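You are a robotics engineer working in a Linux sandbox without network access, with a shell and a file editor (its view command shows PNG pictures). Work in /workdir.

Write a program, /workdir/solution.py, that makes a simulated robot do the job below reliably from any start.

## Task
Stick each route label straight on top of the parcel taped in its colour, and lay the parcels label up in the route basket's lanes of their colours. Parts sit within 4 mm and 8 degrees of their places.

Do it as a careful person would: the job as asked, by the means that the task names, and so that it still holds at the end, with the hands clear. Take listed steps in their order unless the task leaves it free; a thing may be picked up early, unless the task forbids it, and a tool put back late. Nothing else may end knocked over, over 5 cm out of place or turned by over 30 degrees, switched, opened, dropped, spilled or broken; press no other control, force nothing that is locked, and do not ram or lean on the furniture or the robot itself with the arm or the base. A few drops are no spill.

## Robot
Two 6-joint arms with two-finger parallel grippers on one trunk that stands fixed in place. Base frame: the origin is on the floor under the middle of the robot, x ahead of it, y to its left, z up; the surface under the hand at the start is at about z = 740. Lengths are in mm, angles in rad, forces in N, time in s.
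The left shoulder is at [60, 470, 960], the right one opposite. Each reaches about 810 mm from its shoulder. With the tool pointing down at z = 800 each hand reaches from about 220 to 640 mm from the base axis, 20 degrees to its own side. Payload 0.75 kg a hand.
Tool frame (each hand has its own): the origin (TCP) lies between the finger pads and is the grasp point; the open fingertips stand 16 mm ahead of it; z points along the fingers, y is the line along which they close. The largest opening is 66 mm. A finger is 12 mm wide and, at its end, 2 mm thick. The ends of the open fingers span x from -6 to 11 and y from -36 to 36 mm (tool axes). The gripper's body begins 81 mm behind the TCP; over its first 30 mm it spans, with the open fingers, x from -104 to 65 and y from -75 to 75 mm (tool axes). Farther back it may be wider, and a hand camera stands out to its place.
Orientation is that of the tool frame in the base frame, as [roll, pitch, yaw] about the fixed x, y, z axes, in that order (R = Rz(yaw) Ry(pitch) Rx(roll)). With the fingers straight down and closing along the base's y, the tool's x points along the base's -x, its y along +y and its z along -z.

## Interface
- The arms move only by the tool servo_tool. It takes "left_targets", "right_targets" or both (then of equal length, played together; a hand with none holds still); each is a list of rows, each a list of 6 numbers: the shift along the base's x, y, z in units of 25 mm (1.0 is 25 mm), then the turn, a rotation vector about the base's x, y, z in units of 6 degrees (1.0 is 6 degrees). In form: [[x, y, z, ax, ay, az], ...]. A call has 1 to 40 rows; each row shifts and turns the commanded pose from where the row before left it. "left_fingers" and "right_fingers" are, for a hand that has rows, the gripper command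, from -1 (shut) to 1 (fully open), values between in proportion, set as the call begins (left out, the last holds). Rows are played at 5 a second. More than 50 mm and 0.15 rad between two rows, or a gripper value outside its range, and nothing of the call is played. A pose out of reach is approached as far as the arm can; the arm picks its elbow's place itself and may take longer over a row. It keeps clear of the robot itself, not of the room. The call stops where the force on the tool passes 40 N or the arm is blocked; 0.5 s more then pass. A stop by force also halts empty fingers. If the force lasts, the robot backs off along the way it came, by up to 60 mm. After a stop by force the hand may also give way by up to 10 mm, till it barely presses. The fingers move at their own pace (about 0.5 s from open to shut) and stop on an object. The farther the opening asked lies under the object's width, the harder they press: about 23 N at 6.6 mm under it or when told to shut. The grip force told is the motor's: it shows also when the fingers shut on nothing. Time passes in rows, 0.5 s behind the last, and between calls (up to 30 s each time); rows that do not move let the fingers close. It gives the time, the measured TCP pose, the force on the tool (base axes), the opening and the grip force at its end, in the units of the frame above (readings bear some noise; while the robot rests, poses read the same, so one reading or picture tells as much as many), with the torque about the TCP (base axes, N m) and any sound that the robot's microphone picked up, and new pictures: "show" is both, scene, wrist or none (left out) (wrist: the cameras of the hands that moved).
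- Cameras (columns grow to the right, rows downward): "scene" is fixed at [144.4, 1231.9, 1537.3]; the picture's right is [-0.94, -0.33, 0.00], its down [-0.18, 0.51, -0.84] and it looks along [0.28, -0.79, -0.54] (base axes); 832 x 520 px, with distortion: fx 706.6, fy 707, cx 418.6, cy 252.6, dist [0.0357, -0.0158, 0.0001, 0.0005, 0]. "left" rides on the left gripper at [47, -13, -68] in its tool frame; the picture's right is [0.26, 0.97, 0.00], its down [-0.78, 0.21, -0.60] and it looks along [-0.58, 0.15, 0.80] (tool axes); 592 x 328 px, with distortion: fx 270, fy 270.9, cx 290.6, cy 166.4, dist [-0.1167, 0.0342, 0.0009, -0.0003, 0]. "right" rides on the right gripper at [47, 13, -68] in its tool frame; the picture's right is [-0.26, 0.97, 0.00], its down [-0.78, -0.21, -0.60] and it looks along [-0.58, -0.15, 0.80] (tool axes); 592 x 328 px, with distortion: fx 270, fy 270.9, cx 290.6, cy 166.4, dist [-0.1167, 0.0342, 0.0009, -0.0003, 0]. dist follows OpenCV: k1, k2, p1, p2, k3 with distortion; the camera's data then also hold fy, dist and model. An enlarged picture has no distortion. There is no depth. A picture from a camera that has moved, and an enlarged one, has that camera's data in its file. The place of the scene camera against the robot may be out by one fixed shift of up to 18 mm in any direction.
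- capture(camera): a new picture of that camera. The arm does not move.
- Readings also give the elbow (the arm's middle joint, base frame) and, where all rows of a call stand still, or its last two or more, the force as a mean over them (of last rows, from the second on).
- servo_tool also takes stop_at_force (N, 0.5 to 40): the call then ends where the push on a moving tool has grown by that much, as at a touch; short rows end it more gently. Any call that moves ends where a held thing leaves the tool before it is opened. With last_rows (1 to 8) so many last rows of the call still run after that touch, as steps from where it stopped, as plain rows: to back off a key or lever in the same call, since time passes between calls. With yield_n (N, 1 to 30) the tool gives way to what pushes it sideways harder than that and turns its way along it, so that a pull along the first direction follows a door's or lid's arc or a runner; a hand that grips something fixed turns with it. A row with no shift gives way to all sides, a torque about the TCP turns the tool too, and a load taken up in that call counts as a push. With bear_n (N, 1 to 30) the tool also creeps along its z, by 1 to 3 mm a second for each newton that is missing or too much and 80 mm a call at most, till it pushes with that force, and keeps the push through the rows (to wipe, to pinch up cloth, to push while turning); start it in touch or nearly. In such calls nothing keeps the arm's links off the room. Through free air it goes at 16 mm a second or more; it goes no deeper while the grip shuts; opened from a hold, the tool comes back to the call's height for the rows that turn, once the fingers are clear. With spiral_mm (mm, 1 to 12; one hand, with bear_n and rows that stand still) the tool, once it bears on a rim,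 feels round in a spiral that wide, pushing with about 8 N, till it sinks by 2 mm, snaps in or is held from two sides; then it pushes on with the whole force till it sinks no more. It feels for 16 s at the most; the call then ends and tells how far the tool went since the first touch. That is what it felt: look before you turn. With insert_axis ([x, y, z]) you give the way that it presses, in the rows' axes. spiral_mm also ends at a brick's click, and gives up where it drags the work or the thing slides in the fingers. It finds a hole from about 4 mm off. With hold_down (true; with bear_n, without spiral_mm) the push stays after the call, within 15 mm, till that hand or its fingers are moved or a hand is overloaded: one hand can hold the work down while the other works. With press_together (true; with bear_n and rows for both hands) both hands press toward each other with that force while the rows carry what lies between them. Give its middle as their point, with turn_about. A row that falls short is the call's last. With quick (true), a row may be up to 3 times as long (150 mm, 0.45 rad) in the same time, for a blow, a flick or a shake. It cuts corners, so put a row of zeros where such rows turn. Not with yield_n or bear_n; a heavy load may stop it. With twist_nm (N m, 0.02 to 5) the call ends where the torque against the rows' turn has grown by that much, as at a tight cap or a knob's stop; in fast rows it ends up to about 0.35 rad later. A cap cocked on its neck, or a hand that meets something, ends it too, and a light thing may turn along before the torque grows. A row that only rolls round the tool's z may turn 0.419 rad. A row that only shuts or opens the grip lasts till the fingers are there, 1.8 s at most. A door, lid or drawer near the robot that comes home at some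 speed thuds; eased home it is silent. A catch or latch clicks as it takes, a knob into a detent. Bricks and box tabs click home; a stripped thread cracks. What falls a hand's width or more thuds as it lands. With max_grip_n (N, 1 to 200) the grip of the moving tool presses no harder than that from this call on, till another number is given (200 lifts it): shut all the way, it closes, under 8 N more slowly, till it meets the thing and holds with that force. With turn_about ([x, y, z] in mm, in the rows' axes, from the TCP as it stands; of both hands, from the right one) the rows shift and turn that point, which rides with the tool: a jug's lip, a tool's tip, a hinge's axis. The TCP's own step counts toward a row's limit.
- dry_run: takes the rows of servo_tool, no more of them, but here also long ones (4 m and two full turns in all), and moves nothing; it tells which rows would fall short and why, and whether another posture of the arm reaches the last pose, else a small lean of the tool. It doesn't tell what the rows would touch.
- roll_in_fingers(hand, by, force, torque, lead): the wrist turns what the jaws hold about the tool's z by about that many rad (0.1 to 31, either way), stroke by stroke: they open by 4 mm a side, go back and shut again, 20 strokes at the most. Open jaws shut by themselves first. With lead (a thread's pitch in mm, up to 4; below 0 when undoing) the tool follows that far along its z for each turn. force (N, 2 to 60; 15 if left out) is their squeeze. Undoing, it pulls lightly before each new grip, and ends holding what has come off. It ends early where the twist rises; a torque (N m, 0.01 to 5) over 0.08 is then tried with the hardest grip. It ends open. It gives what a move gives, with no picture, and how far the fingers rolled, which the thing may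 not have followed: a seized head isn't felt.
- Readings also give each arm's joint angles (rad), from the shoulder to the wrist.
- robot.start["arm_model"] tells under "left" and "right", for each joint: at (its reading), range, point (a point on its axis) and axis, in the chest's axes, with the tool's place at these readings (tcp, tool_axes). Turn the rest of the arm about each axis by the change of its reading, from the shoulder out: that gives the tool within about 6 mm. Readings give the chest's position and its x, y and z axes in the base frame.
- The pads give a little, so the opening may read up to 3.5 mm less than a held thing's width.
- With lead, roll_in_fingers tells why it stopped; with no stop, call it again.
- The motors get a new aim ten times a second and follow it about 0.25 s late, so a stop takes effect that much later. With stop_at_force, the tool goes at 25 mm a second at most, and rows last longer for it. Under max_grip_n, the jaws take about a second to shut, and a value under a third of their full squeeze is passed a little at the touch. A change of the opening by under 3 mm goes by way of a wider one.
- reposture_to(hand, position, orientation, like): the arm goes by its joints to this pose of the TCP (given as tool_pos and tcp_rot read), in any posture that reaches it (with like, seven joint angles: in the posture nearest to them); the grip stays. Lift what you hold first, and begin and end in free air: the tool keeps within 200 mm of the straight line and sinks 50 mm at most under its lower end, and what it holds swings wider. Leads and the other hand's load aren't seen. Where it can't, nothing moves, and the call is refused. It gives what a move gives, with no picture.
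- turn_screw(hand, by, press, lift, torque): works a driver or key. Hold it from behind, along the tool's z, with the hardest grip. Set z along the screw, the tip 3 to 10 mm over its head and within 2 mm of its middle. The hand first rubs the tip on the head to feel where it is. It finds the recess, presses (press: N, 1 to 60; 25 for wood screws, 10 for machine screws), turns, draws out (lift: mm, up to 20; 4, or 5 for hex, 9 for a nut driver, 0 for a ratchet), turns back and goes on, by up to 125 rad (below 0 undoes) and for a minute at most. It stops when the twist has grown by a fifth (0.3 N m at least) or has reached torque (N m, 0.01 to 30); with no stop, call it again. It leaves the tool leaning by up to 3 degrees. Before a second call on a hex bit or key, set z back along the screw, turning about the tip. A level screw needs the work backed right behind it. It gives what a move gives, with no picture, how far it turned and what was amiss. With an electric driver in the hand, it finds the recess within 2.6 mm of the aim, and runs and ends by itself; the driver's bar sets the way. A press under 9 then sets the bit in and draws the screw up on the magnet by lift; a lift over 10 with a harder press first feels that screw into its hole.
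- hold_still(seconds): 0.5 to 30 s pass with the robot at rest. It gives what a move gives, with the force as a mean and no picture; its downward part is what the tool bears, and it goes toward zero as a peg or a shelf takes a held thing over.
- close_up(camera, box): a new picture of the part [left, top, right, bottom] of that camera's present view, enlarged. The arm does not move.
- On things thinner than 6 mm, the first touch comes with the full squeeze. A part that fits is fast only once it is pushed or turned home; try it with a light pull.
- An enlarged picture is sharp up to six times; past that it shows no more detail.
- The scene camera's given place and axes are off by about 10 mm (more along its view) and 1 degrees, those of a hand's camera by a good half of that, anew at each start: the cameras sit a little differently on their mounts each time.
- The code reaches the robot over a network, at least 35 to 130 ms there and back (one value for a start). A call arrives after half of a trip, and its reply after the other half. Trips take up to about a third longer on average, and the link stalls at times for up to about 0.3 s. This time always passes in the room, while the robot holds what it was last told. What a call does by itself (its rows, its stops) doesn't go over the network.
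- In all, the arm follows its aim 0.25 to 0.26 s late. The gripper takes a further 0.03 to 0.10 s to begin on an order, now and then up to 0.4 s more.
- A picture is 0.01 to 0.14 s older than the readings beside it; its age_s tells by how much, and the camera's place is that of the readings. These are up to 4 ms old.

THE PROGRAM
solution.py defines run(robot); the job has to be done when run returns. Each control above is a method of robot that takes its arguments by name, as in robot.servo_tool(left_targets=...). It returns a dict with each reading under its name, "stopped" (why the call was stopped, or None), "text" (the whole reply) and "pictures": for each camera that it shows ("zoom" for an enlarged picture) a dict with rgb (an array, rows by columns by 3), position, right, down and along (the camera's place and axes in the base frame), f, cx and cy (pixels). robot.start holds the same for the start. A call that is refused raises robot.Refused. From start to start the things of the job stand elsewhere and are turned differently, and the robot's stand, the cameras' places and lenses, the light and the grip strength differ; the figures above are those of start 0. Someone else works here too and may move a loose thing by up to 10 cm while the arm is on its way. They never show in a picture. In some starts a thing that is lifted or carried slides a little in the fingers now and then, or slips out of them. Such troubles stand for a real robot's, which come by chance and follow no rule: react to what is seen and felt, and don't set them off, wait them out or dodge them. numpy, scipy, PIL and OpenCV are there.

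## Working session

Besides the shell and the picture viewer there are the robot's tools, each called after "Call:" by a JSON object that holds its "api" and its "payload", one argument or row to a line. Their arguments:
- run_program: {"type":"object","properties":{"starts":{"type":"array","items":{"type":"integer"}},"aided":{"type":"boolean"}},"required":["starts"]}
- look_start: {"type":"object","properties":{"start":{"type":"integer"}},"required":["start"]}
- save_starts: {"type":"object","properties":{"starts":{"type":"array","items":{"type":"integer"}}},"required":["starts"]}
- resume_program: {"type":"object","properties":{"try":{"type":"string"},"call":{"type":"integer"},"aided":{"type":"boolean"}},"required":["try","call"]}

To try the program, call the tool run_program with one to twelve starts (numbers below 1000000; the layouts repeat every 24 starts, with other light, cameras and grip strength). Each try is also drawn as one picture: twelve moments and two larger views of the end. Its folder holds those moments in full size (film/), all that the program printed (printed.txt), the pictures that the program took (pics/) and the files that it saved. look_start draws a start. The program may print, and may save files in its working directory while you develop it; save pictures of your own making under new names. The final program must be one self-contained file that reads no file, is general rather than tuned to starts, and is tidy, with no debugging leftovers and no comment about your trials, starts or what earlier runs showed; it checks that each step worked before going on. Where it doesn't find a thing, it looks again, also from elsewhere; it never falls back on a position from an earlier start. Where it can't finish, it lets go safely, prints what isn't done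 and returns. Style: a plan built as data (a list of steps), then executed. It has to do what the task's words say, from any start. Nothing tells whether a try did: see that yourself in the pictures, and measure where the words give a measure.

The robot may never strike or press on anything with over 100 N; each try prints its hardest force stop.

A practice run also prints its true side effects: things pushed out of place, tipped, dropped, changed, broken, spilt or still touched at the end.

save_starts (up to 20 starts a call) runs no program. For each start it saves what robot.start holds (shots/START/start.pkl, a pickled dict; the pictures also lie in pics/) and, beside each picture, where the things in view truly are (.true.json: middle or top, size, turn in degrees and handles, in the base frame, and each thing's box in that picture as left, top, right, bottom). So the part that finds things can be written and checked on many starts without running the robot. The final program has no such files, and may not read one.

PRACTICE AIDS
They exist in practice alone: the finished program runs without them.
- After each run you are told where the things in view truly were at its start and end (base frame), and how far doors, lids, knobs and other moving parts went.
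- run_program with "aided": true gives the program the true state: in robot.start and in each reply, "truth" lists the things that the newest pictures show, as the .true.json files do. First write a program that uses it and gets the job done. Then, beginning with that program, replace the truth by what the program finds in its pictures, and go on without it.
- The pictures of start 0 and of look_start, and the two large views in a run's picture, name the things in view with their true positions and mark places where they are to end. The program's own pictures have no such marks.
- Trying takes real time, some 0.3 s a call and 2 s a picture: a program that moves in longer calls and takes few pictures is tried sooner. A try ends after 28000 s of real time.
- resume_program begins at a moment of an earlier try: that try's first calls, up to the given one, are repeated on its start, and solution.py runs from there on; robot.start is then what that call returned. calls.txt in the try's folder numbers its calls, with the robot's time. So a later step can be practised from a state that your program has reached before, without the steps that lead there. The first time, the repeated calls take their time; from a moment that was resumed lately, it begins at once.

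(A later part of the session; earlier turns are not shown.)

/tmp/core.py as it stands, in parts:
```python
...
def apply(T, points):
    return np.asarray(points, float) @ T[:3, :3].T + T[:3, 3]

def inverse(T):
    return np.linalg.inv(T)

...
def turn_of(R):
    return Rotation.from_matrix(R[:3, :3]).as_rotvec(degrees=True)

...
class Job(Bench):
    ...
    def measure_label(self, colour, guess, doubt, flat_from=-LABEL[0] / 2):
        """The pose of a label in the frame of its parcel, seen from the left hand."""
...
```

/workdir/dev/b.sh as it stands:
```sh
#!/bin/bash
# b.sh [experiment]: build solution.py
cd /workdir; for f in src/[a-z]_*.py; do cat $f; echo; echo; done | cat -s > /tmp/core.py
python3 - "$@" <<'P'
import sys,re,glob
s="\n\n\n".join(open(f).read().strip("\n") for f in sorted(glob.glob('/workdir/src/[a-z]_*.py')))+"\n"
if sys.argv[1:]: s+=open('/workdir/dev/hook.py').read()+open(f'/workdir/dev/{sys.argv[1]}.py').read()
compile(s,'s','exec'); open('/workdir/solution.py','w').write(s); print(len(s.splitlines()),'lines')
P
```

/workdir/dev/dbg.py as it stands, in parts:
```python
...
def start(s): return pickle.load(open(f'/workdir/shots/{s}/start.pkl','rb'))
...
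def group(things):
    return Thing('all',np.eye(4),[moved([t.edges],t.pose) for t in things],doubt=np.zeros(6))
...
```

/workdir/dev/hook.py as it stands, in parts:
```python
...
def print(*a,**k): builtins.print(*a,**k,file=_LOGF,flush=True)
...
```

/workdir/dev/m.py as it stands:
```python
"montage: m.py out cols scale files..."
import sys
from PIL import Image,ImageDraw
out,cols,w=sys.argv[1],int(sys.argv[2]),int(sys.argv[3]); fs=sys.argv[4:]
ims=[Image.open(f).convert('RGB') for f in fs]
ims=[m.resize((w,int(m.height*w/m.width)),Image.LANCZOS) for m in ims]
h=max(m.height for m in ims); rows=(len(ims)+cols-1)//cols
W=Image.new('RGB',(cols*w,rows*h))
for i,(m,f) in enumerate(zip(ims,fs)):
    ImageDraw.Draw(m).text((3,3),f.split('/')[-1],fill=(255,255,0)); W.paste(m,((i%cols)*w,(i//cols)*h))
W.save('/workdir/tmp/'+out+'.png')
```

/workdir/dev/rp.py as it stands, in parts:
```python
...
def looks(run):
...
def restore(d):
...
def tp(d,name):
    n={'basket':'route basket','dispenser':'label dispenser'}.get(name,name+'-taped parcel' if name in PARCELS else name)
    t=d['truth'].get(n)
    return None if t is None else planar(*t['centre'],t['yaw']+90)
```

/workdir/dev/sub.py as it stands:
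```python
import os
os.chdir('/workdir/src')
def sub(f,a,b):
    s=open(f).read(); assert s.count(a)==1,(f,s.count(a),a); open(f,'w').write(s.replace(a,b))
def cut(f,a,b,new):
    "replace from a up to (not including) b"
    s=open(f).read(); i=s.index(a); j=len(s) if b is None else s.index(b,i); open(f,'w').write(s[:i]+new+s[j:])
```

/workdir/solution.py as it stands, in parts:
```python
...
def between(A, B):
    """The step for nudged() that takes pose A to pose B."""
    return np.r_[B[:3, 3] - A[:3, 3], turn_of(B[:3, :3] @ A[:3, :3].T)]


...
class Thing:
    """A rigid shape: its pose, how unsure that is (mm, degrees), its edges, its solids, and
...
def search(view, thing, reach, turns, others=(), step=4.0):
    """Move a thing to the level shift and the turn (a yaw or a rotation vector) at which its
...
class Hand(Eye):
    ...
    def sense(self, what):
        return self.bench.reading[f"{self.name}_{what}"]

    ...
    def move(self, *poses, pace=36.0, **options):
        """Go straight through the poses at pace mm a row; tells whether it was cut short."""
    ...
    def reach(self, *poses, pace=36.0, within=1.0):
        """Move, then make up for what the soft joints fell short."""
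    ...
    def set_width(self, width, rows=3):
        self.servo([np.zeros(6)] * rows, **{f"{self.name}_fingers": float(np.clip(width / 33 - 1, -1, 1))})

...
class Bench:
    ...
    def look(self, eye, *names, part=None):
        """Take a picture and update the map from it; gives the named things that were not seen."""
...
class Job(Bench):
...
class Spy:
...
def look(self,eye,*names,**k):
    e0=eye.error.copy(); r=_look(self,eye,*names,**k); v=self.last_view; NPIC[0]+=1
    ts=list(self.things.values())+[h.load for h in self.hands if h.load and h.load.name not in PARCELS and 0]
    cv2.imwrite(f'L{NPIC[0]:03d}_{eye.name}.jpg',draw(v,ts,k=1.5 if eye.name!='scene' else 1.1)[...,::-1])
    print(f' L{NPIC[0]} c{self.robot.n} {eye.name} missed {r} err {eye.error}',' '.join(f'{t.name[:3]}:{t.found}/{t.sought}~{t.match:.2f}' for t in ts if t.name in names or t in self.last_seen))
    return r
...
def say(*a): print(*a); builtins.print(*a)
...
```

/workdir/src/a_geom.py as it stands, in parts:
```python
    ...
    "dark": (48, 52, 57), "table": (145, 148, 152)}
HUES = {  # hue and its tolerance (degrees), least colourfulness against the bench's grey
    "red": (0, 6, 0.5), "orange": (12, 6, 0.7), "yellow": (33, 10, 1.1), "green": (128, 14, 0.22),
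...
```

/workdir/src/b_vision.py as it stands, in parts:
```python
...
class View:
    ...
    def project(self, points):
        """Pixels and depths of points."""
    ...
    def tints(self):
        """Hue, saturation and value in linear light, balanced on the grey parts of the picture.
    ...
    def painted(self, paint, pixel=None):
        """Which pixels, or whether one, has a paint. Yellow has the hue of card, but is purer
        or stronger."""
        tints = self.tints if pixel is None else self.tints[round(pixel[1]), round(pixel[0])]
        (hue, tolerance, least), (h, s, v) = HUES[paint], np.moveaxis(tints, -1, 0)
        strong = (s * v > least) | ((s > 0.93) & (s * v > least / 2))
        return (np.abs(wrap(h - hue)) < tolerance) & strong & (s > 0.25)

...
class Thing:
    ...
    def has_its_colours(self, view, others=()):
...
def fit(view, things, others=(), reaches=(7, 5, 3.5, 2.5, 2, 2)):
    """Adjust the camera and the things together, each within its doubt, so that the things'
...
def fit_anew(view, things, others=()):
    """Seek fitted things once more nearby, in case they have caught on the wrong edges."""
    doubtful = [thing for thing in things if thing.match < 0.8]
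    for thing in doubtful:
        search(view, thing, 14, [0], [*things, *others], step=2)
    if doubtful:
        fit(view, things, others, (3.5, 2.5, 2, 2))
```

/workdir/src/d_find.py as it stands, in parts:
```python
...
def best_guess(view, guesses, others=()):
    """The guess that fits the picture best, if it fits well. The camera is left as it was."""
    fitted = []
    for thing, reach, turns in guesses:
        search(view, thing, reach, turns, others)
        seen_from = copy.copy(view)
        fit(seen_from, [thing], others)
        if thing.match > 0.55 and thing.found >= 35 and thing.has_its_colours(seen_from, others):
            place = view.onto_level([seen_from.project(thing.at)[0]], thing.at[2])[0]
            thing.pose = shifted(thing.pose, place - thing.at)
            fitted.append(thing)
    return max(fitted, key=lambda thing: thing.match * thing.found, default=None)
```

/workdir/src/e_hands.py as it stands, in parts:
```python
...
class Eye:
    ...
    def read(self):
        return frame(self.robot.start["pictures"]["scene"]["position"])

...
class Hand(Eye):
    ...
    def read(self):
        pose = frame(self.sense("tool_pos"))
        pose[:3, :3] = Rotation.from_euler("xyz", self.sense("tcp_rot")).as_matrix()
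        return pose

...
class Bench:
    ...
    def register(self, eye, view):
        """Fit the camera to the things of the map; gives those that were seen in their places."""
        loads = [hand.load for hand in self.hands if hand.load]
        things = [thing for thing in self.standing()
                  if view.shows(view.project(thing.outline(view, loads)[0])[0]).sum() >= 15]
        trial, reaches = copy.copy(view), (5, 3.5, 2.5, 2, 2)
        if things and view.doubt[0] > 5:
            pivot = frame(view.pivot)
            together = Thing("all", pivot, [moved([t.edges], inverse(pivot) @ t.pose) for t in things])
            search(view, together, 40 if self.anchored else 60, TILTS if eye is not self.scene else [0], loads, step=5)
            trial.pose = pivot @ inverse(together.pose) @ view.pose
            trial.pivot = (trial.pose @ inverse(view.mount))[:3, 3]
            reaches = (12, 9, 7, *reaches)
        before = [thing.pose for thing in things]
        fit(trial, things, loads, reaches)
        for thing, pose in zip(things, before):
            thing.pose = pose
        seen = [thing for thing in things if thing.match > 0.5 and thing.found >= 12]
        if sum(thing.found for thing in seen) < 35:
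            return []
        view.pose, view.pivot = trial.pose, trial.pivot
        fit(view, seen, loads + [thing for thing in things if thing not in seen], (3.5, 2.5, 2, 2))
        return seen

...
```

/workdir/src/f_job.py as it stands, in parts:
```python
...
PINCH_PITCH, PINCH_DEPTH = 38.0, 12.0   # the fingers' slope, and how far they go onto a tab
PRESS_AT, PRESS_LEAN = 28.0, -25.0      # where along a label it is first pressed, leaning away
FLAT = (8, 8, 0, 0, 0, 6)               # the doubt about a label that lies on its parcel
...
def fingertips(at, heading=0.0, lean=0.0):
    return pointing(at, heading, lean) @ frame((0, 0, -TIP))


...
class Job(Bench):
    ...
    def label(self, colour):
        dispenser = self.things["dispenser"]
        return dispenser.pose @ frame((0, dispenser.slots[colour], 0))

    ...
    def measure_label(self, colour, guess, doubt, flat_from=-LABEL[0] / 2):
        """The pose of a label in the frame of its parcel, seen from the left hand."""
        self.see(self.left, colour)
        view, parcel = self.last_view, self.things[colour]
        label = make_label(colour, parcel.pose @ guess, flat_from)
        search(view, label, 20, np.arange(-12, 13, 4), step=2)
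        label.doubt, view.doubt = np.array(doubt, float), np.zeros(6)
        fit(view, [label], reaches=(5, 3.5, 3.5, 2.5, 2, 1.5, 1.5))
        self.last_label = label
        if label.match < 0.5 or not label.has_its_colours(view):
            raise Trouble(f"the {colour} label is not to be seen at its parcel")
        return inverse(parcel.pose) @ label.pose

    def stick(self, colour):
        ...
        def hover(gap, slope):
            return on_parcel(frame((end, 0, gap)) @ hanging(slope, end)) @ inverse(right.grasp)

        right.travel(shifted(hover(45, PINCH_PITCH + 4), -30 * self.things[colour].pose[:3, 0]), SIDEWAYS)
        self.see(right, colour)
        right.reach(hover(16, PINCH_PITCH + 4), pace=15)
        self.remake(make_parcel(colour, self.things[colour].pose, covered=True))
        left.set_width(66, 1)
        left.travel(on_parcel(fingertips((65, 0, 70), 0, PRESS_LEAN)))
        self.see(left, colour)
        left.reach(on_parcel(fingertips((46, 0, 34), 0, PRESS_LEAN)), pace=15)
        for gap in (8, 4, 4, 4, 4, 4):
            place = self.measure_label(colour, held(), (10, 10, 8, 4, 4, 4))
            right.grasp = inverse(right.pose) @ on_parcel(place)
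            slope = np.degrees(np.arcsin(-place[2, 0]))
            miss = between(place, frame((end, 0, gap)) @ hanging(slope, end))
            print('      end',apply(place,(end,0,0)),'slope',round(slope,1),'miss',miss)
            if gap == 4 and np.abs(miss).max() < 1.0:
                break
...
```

```bash
cd /workdir; python3 - <<'P'
exec(open('dev/sub.py').read())
sub('d_find.py',"        fit(seen_from, [thing], others)\n","        fit(seen_from, [thing], others)\n        fit_anew(seen_from, [thing], others)\n")
sub('e_hands.py',"        fit(trial, things, loads, reaches)\n","        fit(trial, things, loads, reaches)\n")
P
cd /workdir; dev/b.sh x2
```

```text
1384 lines
```

Call:
{"api": "run_program", "payload": {
  "starts": [3],
  "aided": true
}}

```text
start 3: the program ran to its end; ended at 103 s after 94 calls; force stops 0; side effects: red label is still touched; picture: runs/015_start3/film.png
truly, at the start (base frame, mm): route basket middle [527.0, 320.0, 787.0], turned -82.0 degrees; red-taped parcel middle [344.0, 17.0, 765.0], turned -123.0 degrees; red route label middle [469.0, -34.0, 815.0], turned -87.0 degrees; yellow-taped parcel middle [336.0, 549.0, 761.0], turned 6.0 degrees; yellow route label middle [477.0, -217.0, 815.0], turned -87.0 degrees; green-taped parcel middle [367.0, -155.0, 768.0], turned -17.0 degrees; green route label middle [466.0, 27.0, 815.0], turned -87.0 degrees; purple-taped parcel middle [361.0, 333.0, 763.0], turned -168.0 degrees; purple route label middle [474.0, -156.0, 815.0], turned -87.0 degrees; orange-taped parcel middle [353.0, 196.0, 766.0], turned -150.0 degrees; orange route label middle [472.0, -95.0, 815.0], turned -87.0 degrees; label dispenser middle [507.0, -94.0, 777.0], turned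 -87.0 degrees
truly, at the end (base frame, mm): route basket middle [527.0, 320.0, 787.0], turned -82.0 degrees; red-taped parcel middle [340.0, 43.0, 765.0], turned 134.0 degrees; red route label middle [347.0, 54.0, 828.0], turned -46.0 degrees; yellow-taped parcel middle [336.0, 549.0, 761.0], turned 6.0 degrees; yellow route label middle [477.0, -217.0, 815.0], turned -88.0 degrees; green-taped parcel middle [367.0, -155.0, 768.0], turned -17.0 degrees; green route label middle [466.0, 27.0, 815.0], turned -88.0 degrees; purple-taped parcel middle [361.0, 333.0, 763.0], turned -168.0 degrees; purple route label middle [474.0, -156.0, 815.0], turned -88.0 degrees; orange-taped parcel middle [353.0, 196.0, 766.0], turned -150.0 degrees; orange route label middle [472.0, -95.0, 815.0], turned -88.0 degrees; label dispenser middle [507.0, -94.0, 777.0], turned -88.0 degrees; leaflet middle [771.0, 263.0, 873.0], turned -94.0 degrees
truly, parts that move: brown folding box inner wall turns from 90 (shut) to 0 (open) degrees: -0 at the start, -0 to -0 on the way, -0 at the end; brown folding box left front ear turns from 90 (shut) to 0 (open) degrees: -0 at the start, -0 to -0 on the way, -0 at the end; brown folding box wall top turns from 90 (shut) to 0 (open) degrees: -0 at the start, -0 to -0 on the way, -0 at the end
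==',step.__name__,c,job.reading['time']); step(c)
                                                     ~~~~^^^
  File "solution.py", line 1242, in stick
    place = self.measure_label(colour, held(), (10, 10, 8, 4, 4, 4))
  File "solution.py", line 1356, in ml
    p=_ml(self,colour,*a); print(f'   label on parcel {p[:2,3]} {yaw_of(p):.1f} m{self.last_label.found}/{self.last_label.sought}',end=' '); return p
  File "solution.py", line 1217, in measure_label
    raise Trouble(f"the {colour} label is not to be seen at its parcel")
<run_path>.Trouble: the red label is not to be seen at its parcel
```

```bash
cd /workdir/runs/015_start3; cat log.txt | cut -c1-220; ls *.jpg | tail -8; python3 ../../dev/m.py a 2 750 $(ls L*.jpg | tail -4)
```

```text
 L1 c3 scene missed ['dispenser'] err [ 1.  -3.   4.   0.3  0.5 -0.1] bas:223/246~0.99 red:115/115~1.00 yel:72/119~0.60 gre:81/81~1.00 pur:113/120~0.64 ora:85/125~0.66
 L2 c6 scene missed [] err [ 1.2 -2.7 -0.4  0.5  0.4 -0.2] bas:78/79~0.99 red:115/115~1.00 gre:139/139~1.00 ora:60/73~0.67 dis:273/303~0.84
 L3 c8 left missed [] err [-6.9  9.6  1.1  1.5  1.3  0. ] bas:322/323~0.97
 map-truth bas(-6,9,0.8) red(1,5,0.9) yel(-11,7,1.0) gre(4,6,1.1) pur(-7,6,0.9) ora(-3,6,1.0) dis(2,8,0.7)
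== fetch red 14.7
 L4 c23 left missed [] err [ 0.   0.  -1.1  2.   0.7 -0.3] red:96/104~0.70 gre:29/32~0.89
 L5 c27 left missed [] err [-1.1 -0.2 -0.9  2.   0.4 -0.5] red:79/79~1.00
 L6 c40 left missed [] err [-1.1 -0.2 -0.9  2.   0.4 -0.5] 
 L7 c44 left missed [] err [-1.1 -0.2 -0.9  2.   0.4 -0.5] 
 L8 c48 left missed [] err [-1.1 -0.2 -0.9  2.   0.4 -0.5] 
 L9 c56 left missed [] err [-1.4 -1.1 -0.3  2.  -0.2  0.7] red:69/76~0.89 ora:41/65~0.59
== peel red 64.3
 L10 c66 right missed [] err [-5.1 14.4  5.2 -0.9 -2.3  3.7] gre:23/23~1.00 dis:155/192~0.82
 L11 c70 right missed [] err [-6.3 14.2  5.6 -0.6 -2.2  4.2] dis:96/125~0.76
 L12 c73 right missed [] err [-6.5 15.   5.4 -0.8 -2.2  4.1] dis:84/111~0.73
 L13 c77 right missed [] err [-6.6 14.9  5.3 -0.9 -2.3  4.1] dis:82/109~0.72
== stick red 88.4
 L14 c83 right missed [] err [-10.1   7.6   3.4  -0.9  -1.4   4.9] bas:86/91~0.99 red:108/125~0.84
 L15 c90 left missed [] err [-4.8 -1.2 -2.4  2.2  0.7 -0.5] bas:39/41~0.95 red:22/23~0.94 ora:53/63~0.83 dis:13/14~0.87
 L16 c94 left missed [] err [-5.7 -2.  -1.2  2.3  0.2 -0.5] red:25/25~1.00 ora:44/51~0.85
true [12.7  3.1 38.  -0. ]
==',step.__name__,c,job.reading['time']); step(c)
                                                     ~~~~^^^
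  File "solution.py", line 1242, in stick
    place = self.measure_label(colour, held(), (10, 10, 8, 4, 4, 4))
  File "solution.py", line 1356, in ml
    p=_ml(self,colour,*a); print(f'   label on parcel {p[:2,3]} {yaw_of(p):.1f} m{self.last_label.found}/{self.last_label.sought}',end=' '); return p
  File "solution.py", line 1217, in measure_label
    raise Trouble(f"the {colour} label is not to be seen at its parcel")
<run_path>.Trouble: the red label is not to be seen at its parcel

L010_right.jpg
L011_right.jpg
L012_right.jpg
L013_right.jpg
L014_right.jpg
L015_left.jpg
L016_label.jpg
L016_left.jpg
```

View /workdir/tmp/a.png

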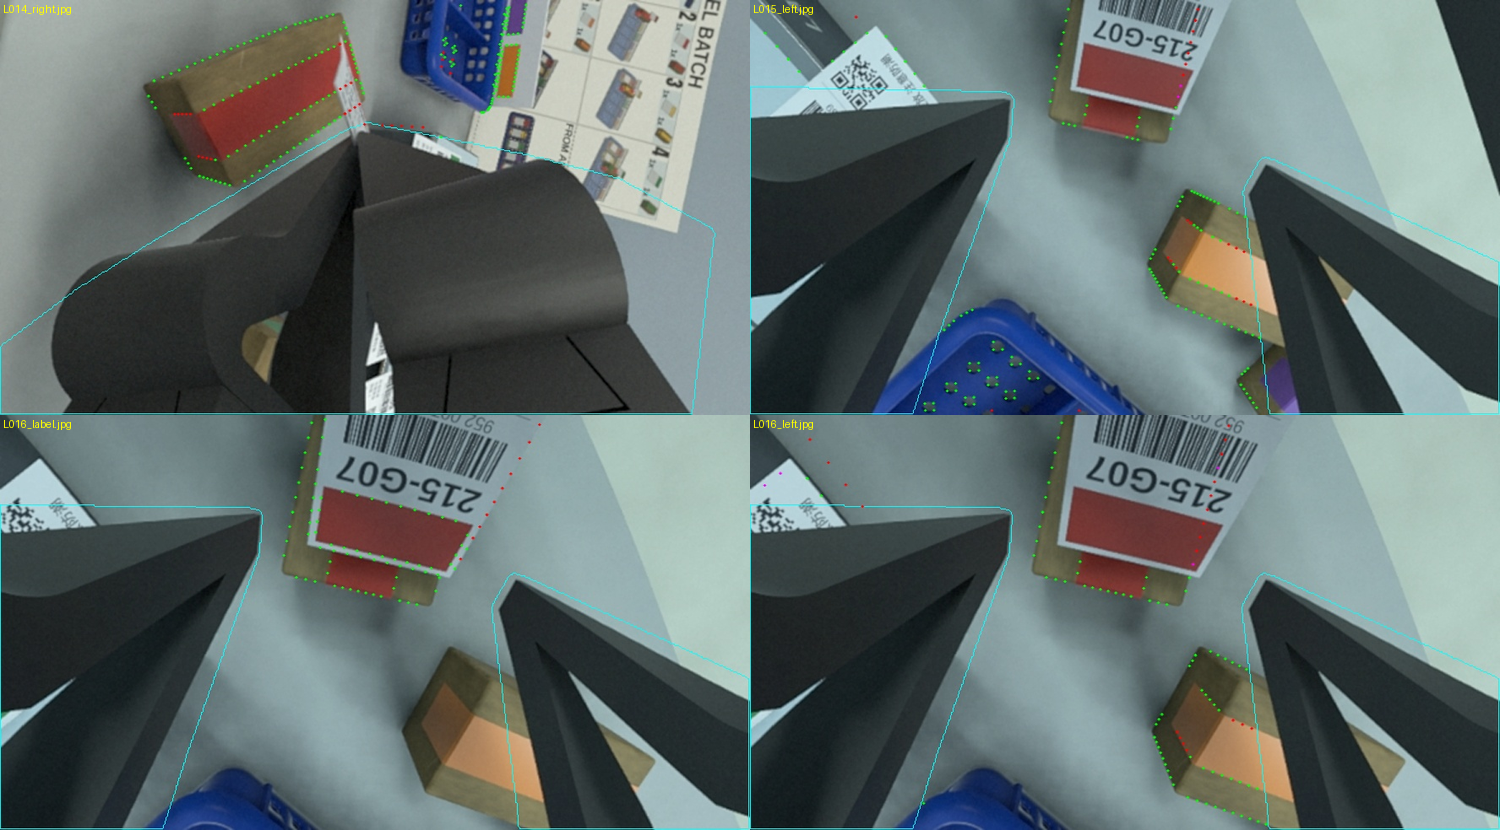

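```bash
cd /workdir; cat > dev/t17.py <<'P'
exec(open('/workdir/dev/rp.py').read())
L=looks('015'); d=L[16]; job,eye=restore(d)
held=inverse(job.things['red'].pose) @ job.right.pose @ job.right.grasp
print(held[:3,3], apply(held,(39,0,0)), turn_of(held))
try: p=job.measure_label('red',held,(10,10,8,4,4,4))
except Trouble as e: print(e)
l=job.last_label; v=job.last_view; p=inverse(job.things['red'].pose)@l.pose
print(l.match,l.found,l.sought,p[:3,3],apply(p,(39,0,0)),turn_of(p))
for _,pt in l.marks:
    u=v.project(apply(l.pose,pt))[0]; print(v.tints[round(u[1]),round(u[0])].round(2).tolist())
P
python3 dev/t17.py
```

```text
[13.1 -1.2 42.9] [42.2 -0.9 16.9] [ 0.  41.7  0.4]
the red label is not to be seen at its parcel
0.9415204678362573 47 57 [12.2  2.8 39.4] [41.9  3.1 14.1] [-0.4 40.4  0.6]
[0.8399999737739563, 0.9399999976158142, 0.5699999928474426]
[0.800000011920929, 0.9300000071525574, 0.5099999904632568]
[0.7900000214576721, 0.9100000262260437, 0.4300000071525574]
[0.75, 0.9200000166893005, 0.4399999976158142]
[0.6200000047683716, 0.9200000166893005, 0.5]
```

```bash
cd /workdir; python3 - <<'P'
exec(open('dev/sub.py').read())
cut('a_geom.py','HUES = {','\n# ----','''HUES = {  # hue and its tolerance (degrees), colourfulness against the bench's grey, purity in shade
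    "red": (0, 6, 0.5, 0.8), "orange": (12, 6, 0.7, 0.88), "yellow": (33, 10, 1.1, 0.93),
    "green": (128, 14, 0.22, 0.7), "purple": (268, 20, 0.3, 0.7), "blue": (235, 10, 0.1, 0.9)}
''')
sub('b_vision.py',"(hue, tolerance, least), (h, s, v)","(hue, tolerance, least, pure), (h, s, v)")
sub('b_vision.py',"(s > 0.93)","(s > pure)")
sub('f_job.py',"if label.match < 0.5 or not label.has_its_colours(view):","if label.match < 0.5:")
sub('f_job.py',"fingertips((65, 0, 70), 0, PRESS_LEAN)","fingertips((55, 0, 70), 0, PRESS_LEAN)")
sub('f_job.py',"fingertips((46, 0, 34), 0, PRESS_LEAN)","fingertips((32, 0, 36), 0, PRESS_LEAN)")
sub('f_job.py',"28.0, -25.0 ","28.0, -30.0 ")
P
cd /workdir; dev/b.sh x2
```

```text
1384 lines
```

Call:
{"api": "run_program", "payload": {
  "starts": [3],
  "aided": true
}}

```text
start 3: the program ran to its end; ended at 168 s after 139 calls; force stops 0; side effects: none; picture: runs/016_start3/film.png
truly, at the start (base frame, mm): route basket middle [527.0, 320.0, 787.0], turned -82.0 degrees; red-taped parcel middle [344.0, 17.0, 765.0], turned -123.0 degrees; red route label middle [469.0, -34.0, 815.0], turned -87.0 degrees; yellow-taped parcel middle [336.0, 549.0, 761.0], turned 6.0 degrees; yellow route label middle [477.0, -217.0, 815.0], turned -87.0 degrees; green-taped parcel middle [367.0, -155.0, 768.0], turned -17.0 degrees; green route label middle [466.0, 27.0, 815.0], turned -87.0 degrees; purple-taped parcel middle [361.0, 333.0, 763.0], turned -168.0 degrees; purple route label middle [474.0, -156.0, 815.0], turned -87.0 degrees; orange-taped parcel middle [353.0, 196.0, 766.0], turned -150.0 degrees; orange route label middle [472.0, -95.0, 815.0], turned -87.0 degrees; label dispenser middle [507.0, -94.0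, 777.0], turned -87.0 degrees
truly, at the end (base frame, mm): route basket middle [527.0, 320.0, 787.0], turned -82.0 degrees; red-taped parcel middle [298.0, 81.0, 765.0], turned 139.0 degrees; red route label middle [296.0, 81.0, 790.0], turned -40.0 degrees; yellow-taped parcel middle [336.0, 549.0, 761.0], turned 6.0 degrees; yellow route label middle [477.0, -217.0, 815.0], turned -88.0 degrees; green-taped parcel middle [367.0, -155.0, 768.0], turned -17.0 degrees; green route label middle [466.0, 27.0, 815.0], turned -88.0 degrees; purple-taped parcel middle [361.0, 333.0, 763.0], turned -168.0 degrees; purple route label middle [474.0, -156.0, 815.0], turned -88.0 degrees; orange-taped parcel middle [353.0, 196.0, 766.0], turned -150.0 degrees; orange route label middle [472.0, -95.0, 815.0], turned -88.0 degrees; label dispenser middle [507.0, -94.0, 777.0], turned -88.0 degrees; track roller middle [525.0, -535.0, 762.0], turned 90.0 degrees; track roller middle [525.0, -578.0, 762.0], turned 90.0 degrees; brake roller middle [525.0, -615.0, 762.0], turned 90.0 degrees; roller rest middle [525.0, -618.0, 746.0], turned -90.0 degrees
truly, parts that move: brown folding box inner wall turns from 90 (shut) to 0 (open) degrees: -0 at the start, -0 to -0 on the way, -0 at the end; brown folding box left front ear turns from 90 (shut) to 0 (open) degrees: -0 at the start, -0 to -0 on the way, -0 at the end; brown folding box wall top turns from 90 (shut) to 0 (open) degrees: -0 at the start, -0 to -0 on the way, -0 at the end
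e_label(colour, place, FLAT)
                                 ~~~~~~~~~~~~~~~~~~^^^^^^^^^^^^^^^^^^^^^
  File "solution.py", line 1356, in ml
    p=_ml(self,colour,*a); print(f'   label on parcel {p[:2,3]} {yaw_of(p):.1f} m{self.last_label.found}/{self.last_label.sought}',end=' '); return p
  File "solution.py", line 1209, in measure_label
    self.see(self.left, colour)
    ~~~~~~~~^^^^^^^^^^^^^^^^^^^
  File "solution.py", line 931, in see
    raise Trouble(f"the {eye.name} camera does not see the {missed[0]} where it was")
<run_path>.Trouble: the left camera does not see the red where it was
```

```bash
cd /workdir/runs/016_start3; sed -n '/== stick/,$p' log.txt | grep -v '^  File\|^    \S\|~~~' | cut -c1-200; python3 ../../dev/m.py a 3 560 $(ls L*.jpg | grep -E 'L0(16|17|20|25|2[6-9]|3[0-9])_label') $(ls L*_left.jpg | tail -2)
```

```text
== stick red 84.9
 L14 c80 right missed [] err [-11.9   7.    0.8  -0.7  -1.8   4.9] bas:84/90~0.98 red:109/125~0.85
 L15 c88 left missed [] err [-4.4 -1.9 -2.4  2.2  1.  -0.4] bas:15/15~1.00 red:25/26~0.95 ora:52/62~0.82
 L16 c91 left missed [] err [-5.5 -2.5 -2.4  2.4  0.5 -0.6] red:30/30~1.00 ora:32/40~0.77
   label on parcel [11.5  1.7] 0.9 m49/63 true [11.9  2.5 40.   0. ]
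      end [40.9  2.2 15.9] slope 41.0 miss [-1.9 -1.7 -7.9 -0.5 -0.  -0.5]
 L17 c93 left missed [] err [-5.7 -2.6 -2.6  2.6  0.5 -0.6] red:24/25~0.93 ora:33/41~0.77
   label on parcel [13.2 -0.9] 0.3 m49/63 true [13.5 -0.2 39.  -1. ]
      end [43.1 -0.8 14.6] slope 39.8 miss [ -4.1   0.9 -10.6  -0.8  -0.    0.4]
 L18 c95 left missed [] err [-5.8 -2.6 -2.5  2.6  0.4 -0.6] red:31/33~0.91 ora:33/40~0.80
   label on parcel [ 9.4 -0.5] -0.1 m54/63 true [ 9.9  0.3 29.   0. ]
      end [39.2 -0.6  4.6] slope 40.1 miss [-0.2  0.5 -0.6 -0.2  0.   0.3]
 L19 c97 left missed [] err [-6.1 -2.7 -2.2  2.6  0.3 -0.6] red:34/38~0.85 ora:32/41~0.75
   label on parcel [ 9.  -0.3] -0.2 m46/46 true [ 9.9  0.3 24.   0. ]
      end [40.3 -0.4  1.9] 36.7 [342.  44.]
 L20 c99 left missed [] err [-6.1 -2.7 -2.3  2.6  0.3 -0.6] red:35/38~0.89 ora:34/41~0.80
   label on parcel [7.  0.3] 0.3 m46/46 true [ 9.2  1.  24.   0. ]
      end [40.3  0.5  0.9] 31.5 [342.  44.]
 L21 c101 left missed [] err [-6.2 -2.9 -2.2  2.7  0.3 -0.6] red:36/41~0.83 ora:30/42~0.67
   label on parcel [2.8 0.5] 0.1 m46/46 true [ 5.6  1.6 20.   0. ]
      end [38.7  0.6  1.5] 22.9 [342.  44.]
 L22 c103 left missed [] err [-6.5 -3.1 -2.2  2.8  0.1 -0.7] red:35/42~0.77 ora:27/40~0.62
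   label on parcel [1.5 0.9] 1.3 m46/46 true [ 4.9  2.3 17.   0. ]
      end [39.1  1.8  1.4] 15.6 [342.  44.]
 L23 c105 left missed [] err [-6.4 -3.3 -2.1  2.9 -0.2 -0.7] red:39/44~0.84 ora:26/39~0.61
   label on parcel [-0.7  0.8] 0.3 m46/46 true [ 3.5  0.8 15.   0. ]
      end [38.   1.   1.6] 8.1 [342.  44.]
 L24 c107 left missed [] err [-6.6 -3.3 -1.9  2.9 -0.3 -0.7] red:43/47~0.89 ora:27/39~0.64
   label on parcel [-1.4  1. ] 0.1 m46/46 true [ 2.8  1.5 12.   0. ]
      end [37.6  1.1  1.5] 0.9 [342.  44.]
 L25 c109 left missed [] err [-6.2 -2.7 -1.8  2.7 -0.3 -0.6] red:46/48~0.94 ora:27/39~0.64
   label on parcel [-1.4  1.1] 0.1 m46/46 true [2.1 0.8 9.  0. ]
      end [37.5  1.1  1.6] -1.6 [341.  44.]
press force [-5.5, 6.0, 8.8] [-1.8  1.7 -3.2  0.6  0.  -0.2]
== smooth red 127.6
 L26 c127 left missed [] err [-1.5 -0.5 -1.3  2.3  0.   0.3] bas:39/45~0.87 red:47/47~1.00 pur:29/29~1.00 ora:50/73~0.61
   label on parcel [-0.9  1. ] 0.4 m54/54 true [-0.7  0.7  0.   0. ]
 L27 c139 left missed ['red'] err [-0.2 -2.8 -1.2  2.3 -0.   0.6] bas:36/43~0.87 red:2/58~0.01 pur:27/28~0.96
true [-1.3  1.5  0.   1. ]
e_label(colour, place, FLAT)
<run_path>.Trouble: the left camera does not see the red where it was
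```

View /workdir/tmp/a.png

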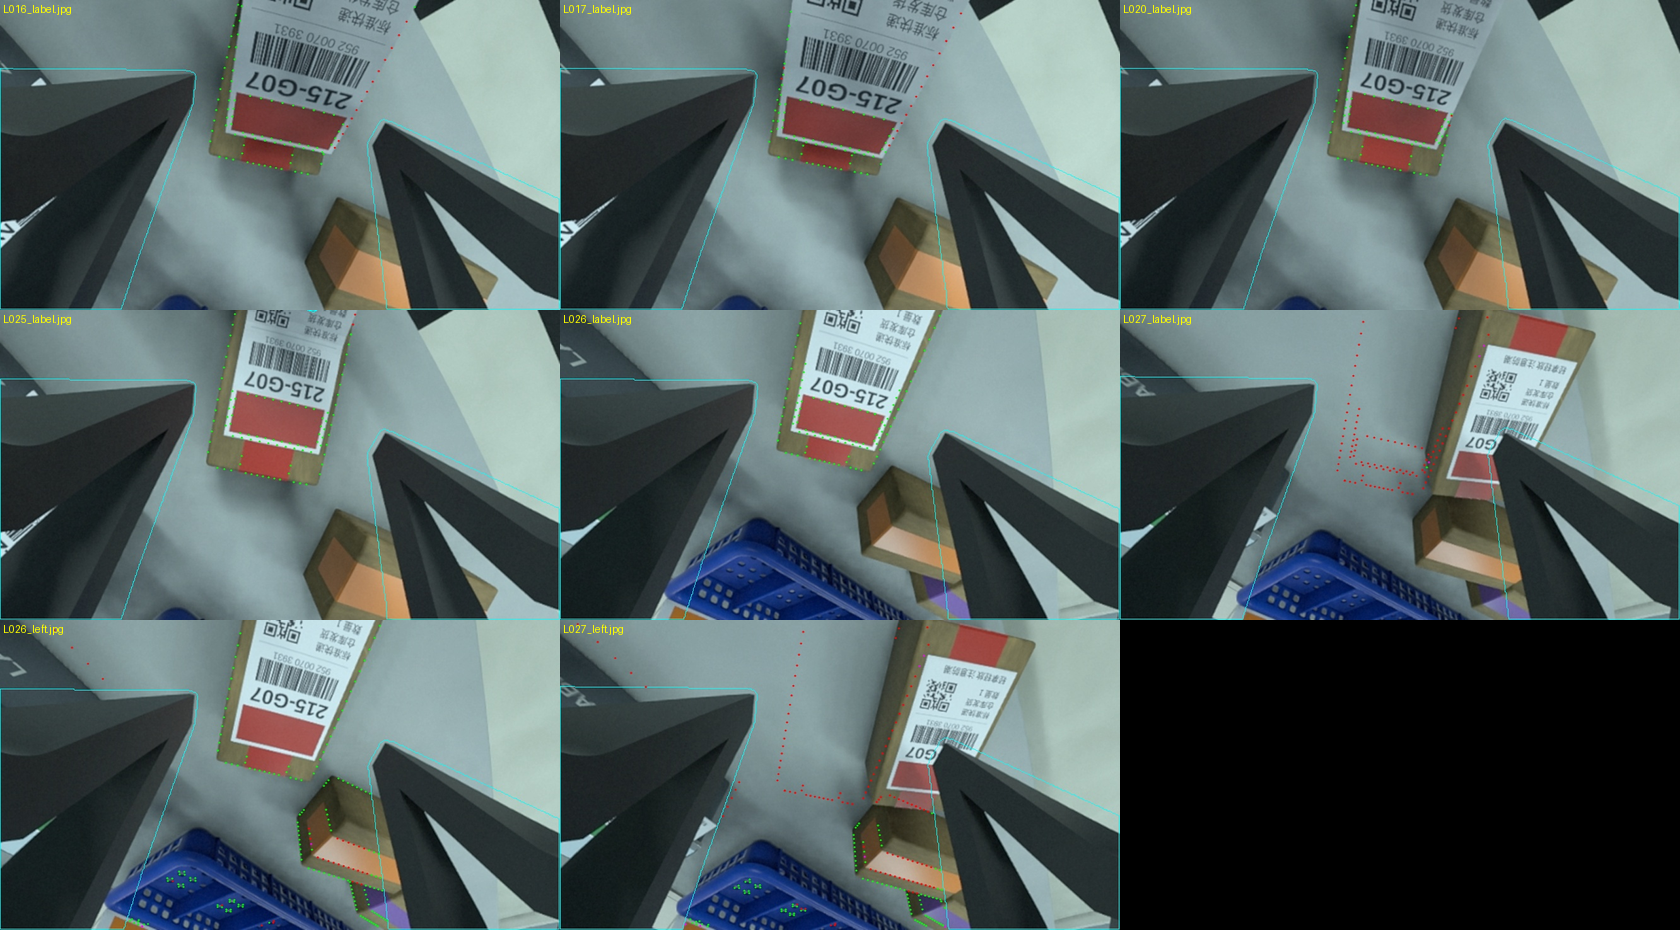

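```bash
cd /workdir/runs/016_start3; tail -16 calls.txt; ls film; python3 - <<'P'
exec(open('/workdir/dev/rp.py').read())
L=looks('016')
for k in (25,26,27): print(k,L[k]['truth']['red-taped parcel'], L[k]['truth'].get('red route label'))
P
python3 ../../dev/m.py a 2 800 $(ls film/* | sort | tail -6)
```

```text
124 131.5 s servo_tool
125 132.3 s servo_tool
126 133.2 s servo_tool
127 133.2 s capture
128 135.2 s servo_tool
129 136.6 s servo_tool
130 137.5 s servo_tool
131 138.3 s servo_tool
132 146.9 s servo_tool
133 155.4 s servo_tool
134 164.0 s servo_tool
135 165.2 s servo_tool
136 166.5 s servo_tool
137 167.3 s servo_tool
138 168.1 s servo_tool
139 168.1 s capture
00_0s.png
01_7s.png
02_28s.png
03_40s.png
04_52s.png
05_71s.png
06_82s.png
07_100s.png
08_113s.png
09_127s.png
10_155s.png
11_168s.png
25 {'name': 'red-taped parcel', 'centre': [341.0, 44.0, 765.0], 'size': [56.0, 108.0, 50.0], 'yaw': 133.0, 'tilt': 0, 'foot_top_z': [740.0, 790.0]} {'name': 'red route label', 'centre': [342.0, 46.0, 799.0], 'size': [46.0, 78.0, 0.0], 'yaw': -47.0, 'tilt': 1, 'foot_top_z': [790.0, 809.0]}
26 {'name': 'red-taped parcel', 'centre': [340.0, 43.0, 765.0], 'size': [56.0, 108.0, 50.0], 'yaw': 133.0, 'tilt': 0, 'foot_top_z': [740.0, 790.0]} {'name': 'red route label', 'centre': [339.0, 43.0, 790.0], 'size': [46.0, 78.0, 0.0], 'yaw': -47.0, 'tilt': 0, 'foot_top_z': [790.0, 791.0]}
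27 {'name': 'red-taped parcel', 'centre': [298.0, 81.0, 765.0], 'size': [56.0, 108.0, 50.0], 'yaw': 139.0, 'tilt': 0, 'foot_top_z': [740.0, 790.0]} {'name': 'red route label', 'centre': [296.0, 81.0, 790.0], 'size': [46.0, 78.0, 0.0], 'yaw': -40.0, 'tilt': 0, 'foot_top_z': [790.0, 791.0]}
```

View /workdir/tmp/a.png

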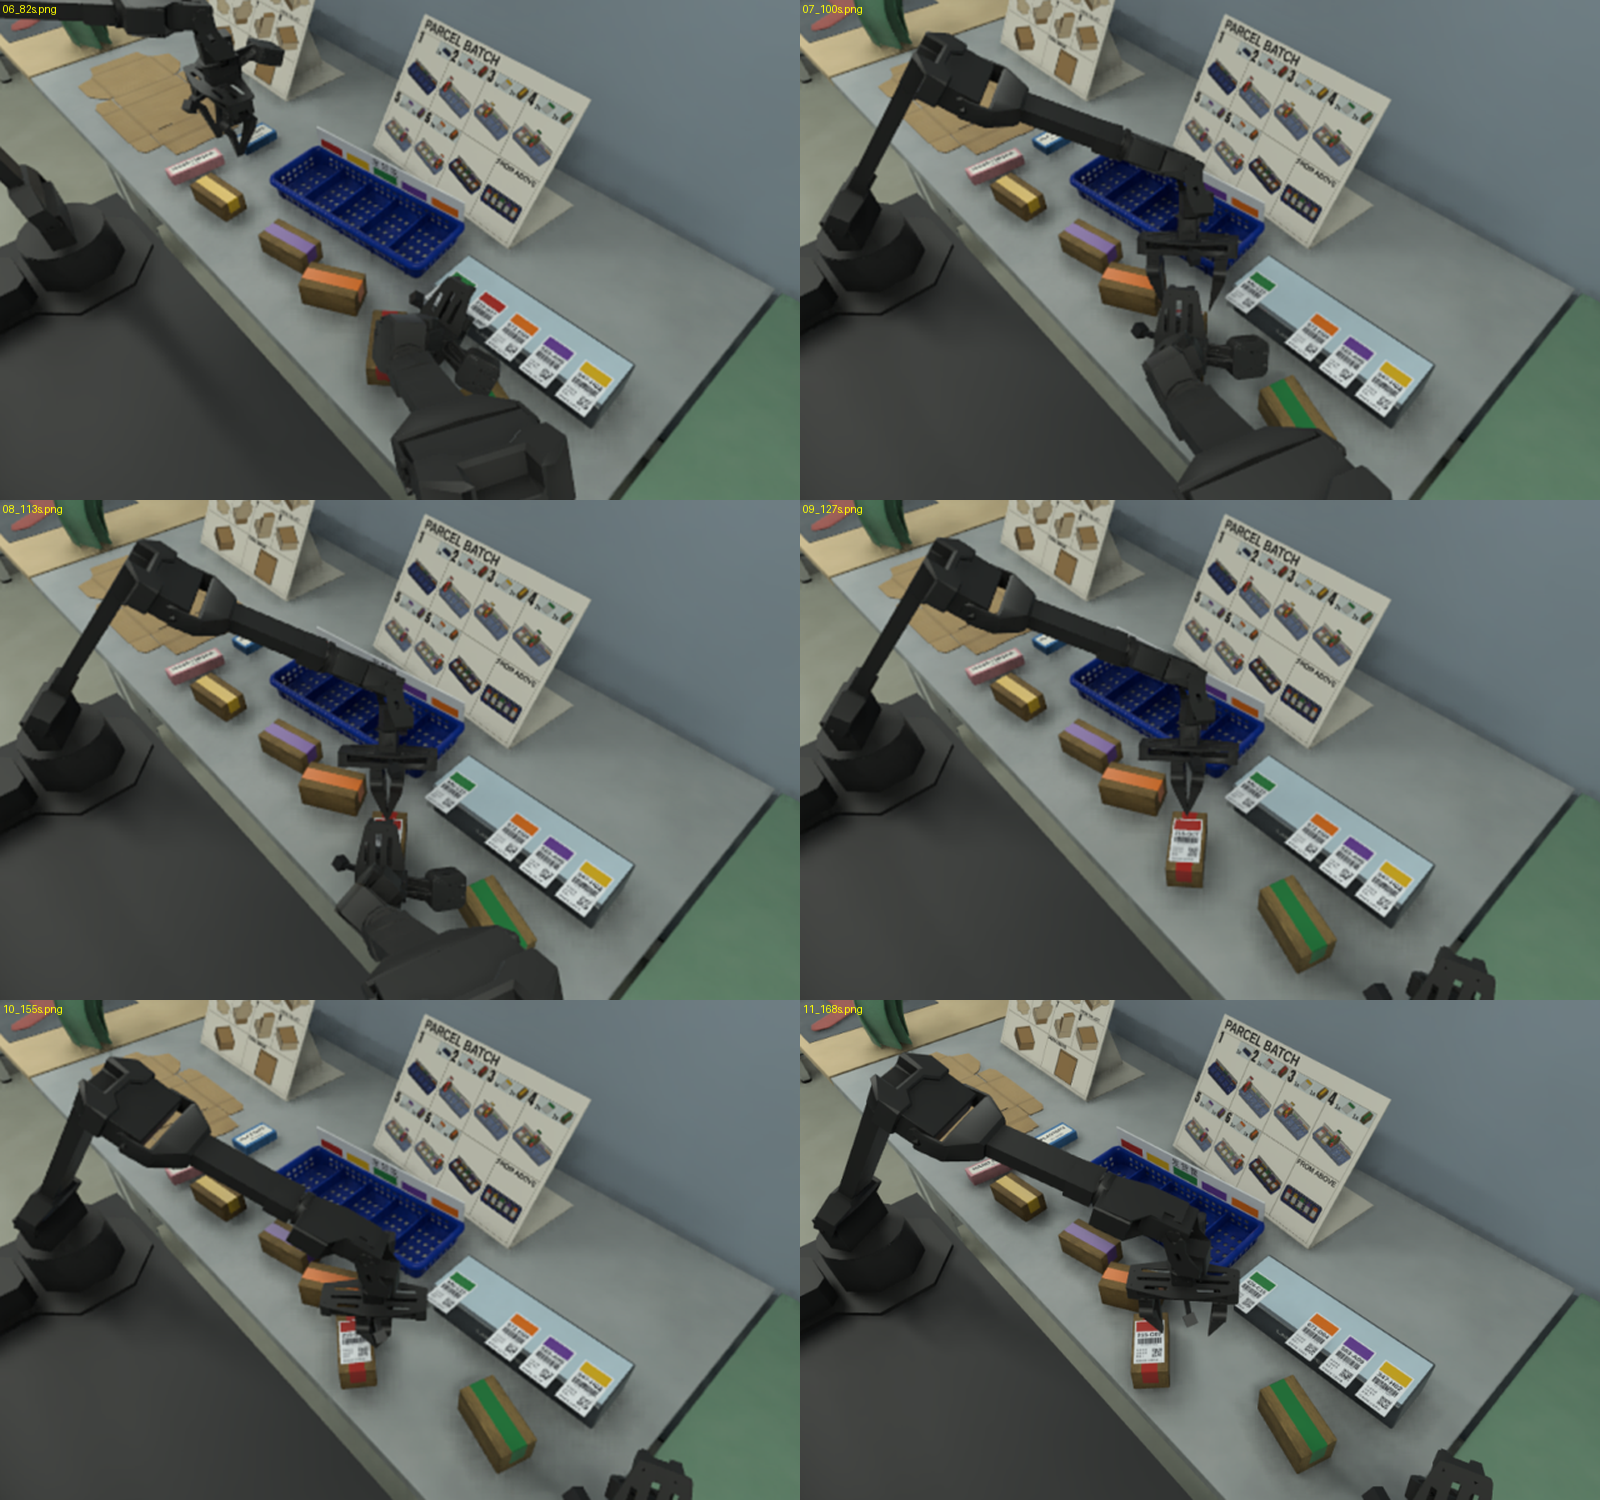

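```bash
cd /workdir; cat > dev/res.py <<'P'
"res.py RUN L experiment: build solution.py that restores the job as it was at look L; the experiment defines go(job)"
import sys,subprocess,base64,re
exec(open('/workdir/dev/rp.py').read())
run,l,x=sys.argv[1],int(sys.argv[2]),sys.argv[3]
d=looks(run)[l]; d.pop('view'); folder=glob.glob(f'/workdir/runs/{run}*')[0]
call=int(re.search(rf' L{l} c(\d+)',open(folder+'/log.txt').read()).group(1))
j=json.load(open(folder+'/pics/000_scene.json'))
st=int(folder.split('start')[-1]); pic=dict(start(st%24)['pictures']['scene']); pic.pop('rgb')
for k in pic:
    if k in j: pic[k]=j[k]
d['scene_pic']=pic
open('/workdir/dev/_r.py','w').write(f'''
import base64,zlib
STATE=pickle.loads(zlib.decompress(base64.b64decode({base64.b64encode(zlib.compress(pickle.dumps(d)))!r})))
def mk(d):
    if d is None: return None
    t=Thing.__new__(Thing); t.__dict__.update(d); t.edges=t.edges.astype(float); return t
def run(robot):
    d=STATE; r=Spy(robot); r.start=dict(r.start); r.start['pictures']=dict(scene=dict(d['scene_pic'],rgb=np.zeros((520,832,3),np.uint8))); r.n={call-1}
    job=Job(r); job.anchored=d['anchored']; job.things={{n:mk(t) for n,t in d['things'].items()}}
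    job.reading=r.hold_still(seconds=0.5)
    for k,v in d.get('job',{{}}).items(): setattr(job,k,v)
    for e in (job.scene,*job.hands):
        for k,x in d['eyes'][e.name].items(): setattr(e,k,x)
        e.load=mk(e.load)
        if e.load and e.load.name in job.things: e.load=job.things[e.load.name]
    try: go(job)
    except Exception: print(traceback.format_exc()); say(traceback.format_exc()[-300:])
'''+open(f'/workdir/dev/{x}.py').read())
subprocess.run(['/workdir/dev/b.sh','_r']); print(os.path.basename(folder),'call',call-1)
P
cat > dev/x3.py <<'P'
def go(job):
    c='red'; left=job.left
    def where():
        job.robot.capture(camera='scene'); return tp(c)[:2,3]
    def follow():
        left.set_width(66,1); left.reach(job.things[c].pose @ fingertips((-10, 0, 40)), pace=15); job.look(left,c); print('at',tp(c)[:2,3],job.things[c].at)
    for depth,hold,pace in ((-4,2,25),(-7,2,25),(-6,2,3)):
        follow(); left.set_width(0); P=job.things[c].pose
        left.reach(P@fingertips((20,0,7)),pace=12)
        for x in (20,10,0,-10):
            up,dn=P@fingertips((x,0,7)),P@fingertips((x,0,depth))
            left.move(up); a=left.pose; f0=np.array(left.sense('wrist_force'))
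            left.move(dn,pace=pace); b=left.pose; f1=np.array(left.sense('wrist_force')); t1=tp(c)[:2,3]
            left.move(up,pace=pace); print(depth,pace,'up',between(up,a)[:3],'down',between(P@fingertips((x,0,0)),b)[:3],'F',f1-f0,'after',between(up,left.pose)[:3],t1,tp(c)[:2,3])
    follow()
P
python3 dev/res.py 016 26 x3
```

```text
1406 lines
016_start3 call 126
```

Call:
{"api": "resume_program", "payload": {
  "try": "016_start3",
  "call": 126,
  "aided": true
}}

```text
start 3: the program ran to its end; ended at 196 s after 67 calls; force stops 0; side effects: none; picture: runs/017_start3/film.png
truly, at the start (base frame, mm): route basket middle [527.0, 320.0, 787.0], turned -82.0 degrees; red-taped parcel middle [344.0, 17.0, 765.0], turned -123.0 degrees; red route label middle [469.0, -34.0, 815.0], turned -87.0 degrees; yellow-taped parcel middle [336.0, 549.0, 761.0], turned 6.0 degrees; yellow route label middle [477.0, -217.0, 815.0], turned -87.0 degrees; green-taped parcel middle [367.0, -155.0, 768.0], turned -17.0 degrees; green route label middle [466.0, 27.0, 815.0], turned -87.0 degrees; purple-taped parcel middle [361.0, 333.0, 763.0], turned -168.0 degrees; purple route label middle [474.0, -156.0, 815.0], turned -87.0 degrees; orange-taped parcel middle [353.0, 196.0, 766.0], turned -150.0 degrees; orange route label middle [472.0, -95.0, 815.0], turned -87.0 degrees; label dispenser middle [507.0, -94.0, 777.0], turned -87.0 degrees
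truly, at the end (base frame, mm): route basket middle [527.0, 320.0, 787.0], turned -82.0 degrees; red-taped parcel middle [348.0, 29.0, 765.0], turned 134.0 degrees; red route label middle [347.0, 29.0, 790.0], turned -46.0 degrees; yellow-taped parcel middle [336.0, 549.0, 761.0], turned 6.0 degrees; yellow route label middle [477.0, -217.0, 815.0], turned -88.0 degrees; green-taped parcel middle [367.0, -155.0, 768.0], turned -17.0 degrees; green route label middle [466.0, 27.0, 815.0], turned -88.0 degrees; purple-taped parcel middle [361.0, 333.0, 763.0], turned -168.0 degrees; purple route label middle [474.0, -156.0, 815.0], turned -88.0 degrees; orange-taped parcel middle [353.0, 196.0, 766.0], turned -150.0 degrees; orange route label middle [472.0, -95.0, 815.0], turned -88.0 degrees; label dispenser middle [507.0, -94.0, 777.0], turned -88.0 degrees; track roller middle [525.0, -535.0, 762.0], turned 90.0 degrees; track roller middle [525.0, -578.0, 762.0], turned 90.0 degrees; brake roller middle [525.0, -615.0, 762.0], turned 90.0 degrees; roller rest middle [525.0, -618.0, 746.0], turned -90.0 degrees
truly, parts that move: brown folding box inner wall turns from 90 (shut) to 0 (open) degrees: -0 at the start, -0 to -0 on the way, -0 at the end; brown folding box left front ear turns from 90 (shut) to 0 (open) degrees: -0 at the start, -0 to -0 on the way, -0 at the end; brown folding box wall top turns from 90 (shut) to 0 (open) degrees: -0 at the start, -0 to -0 on the way, -0 at the end
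```

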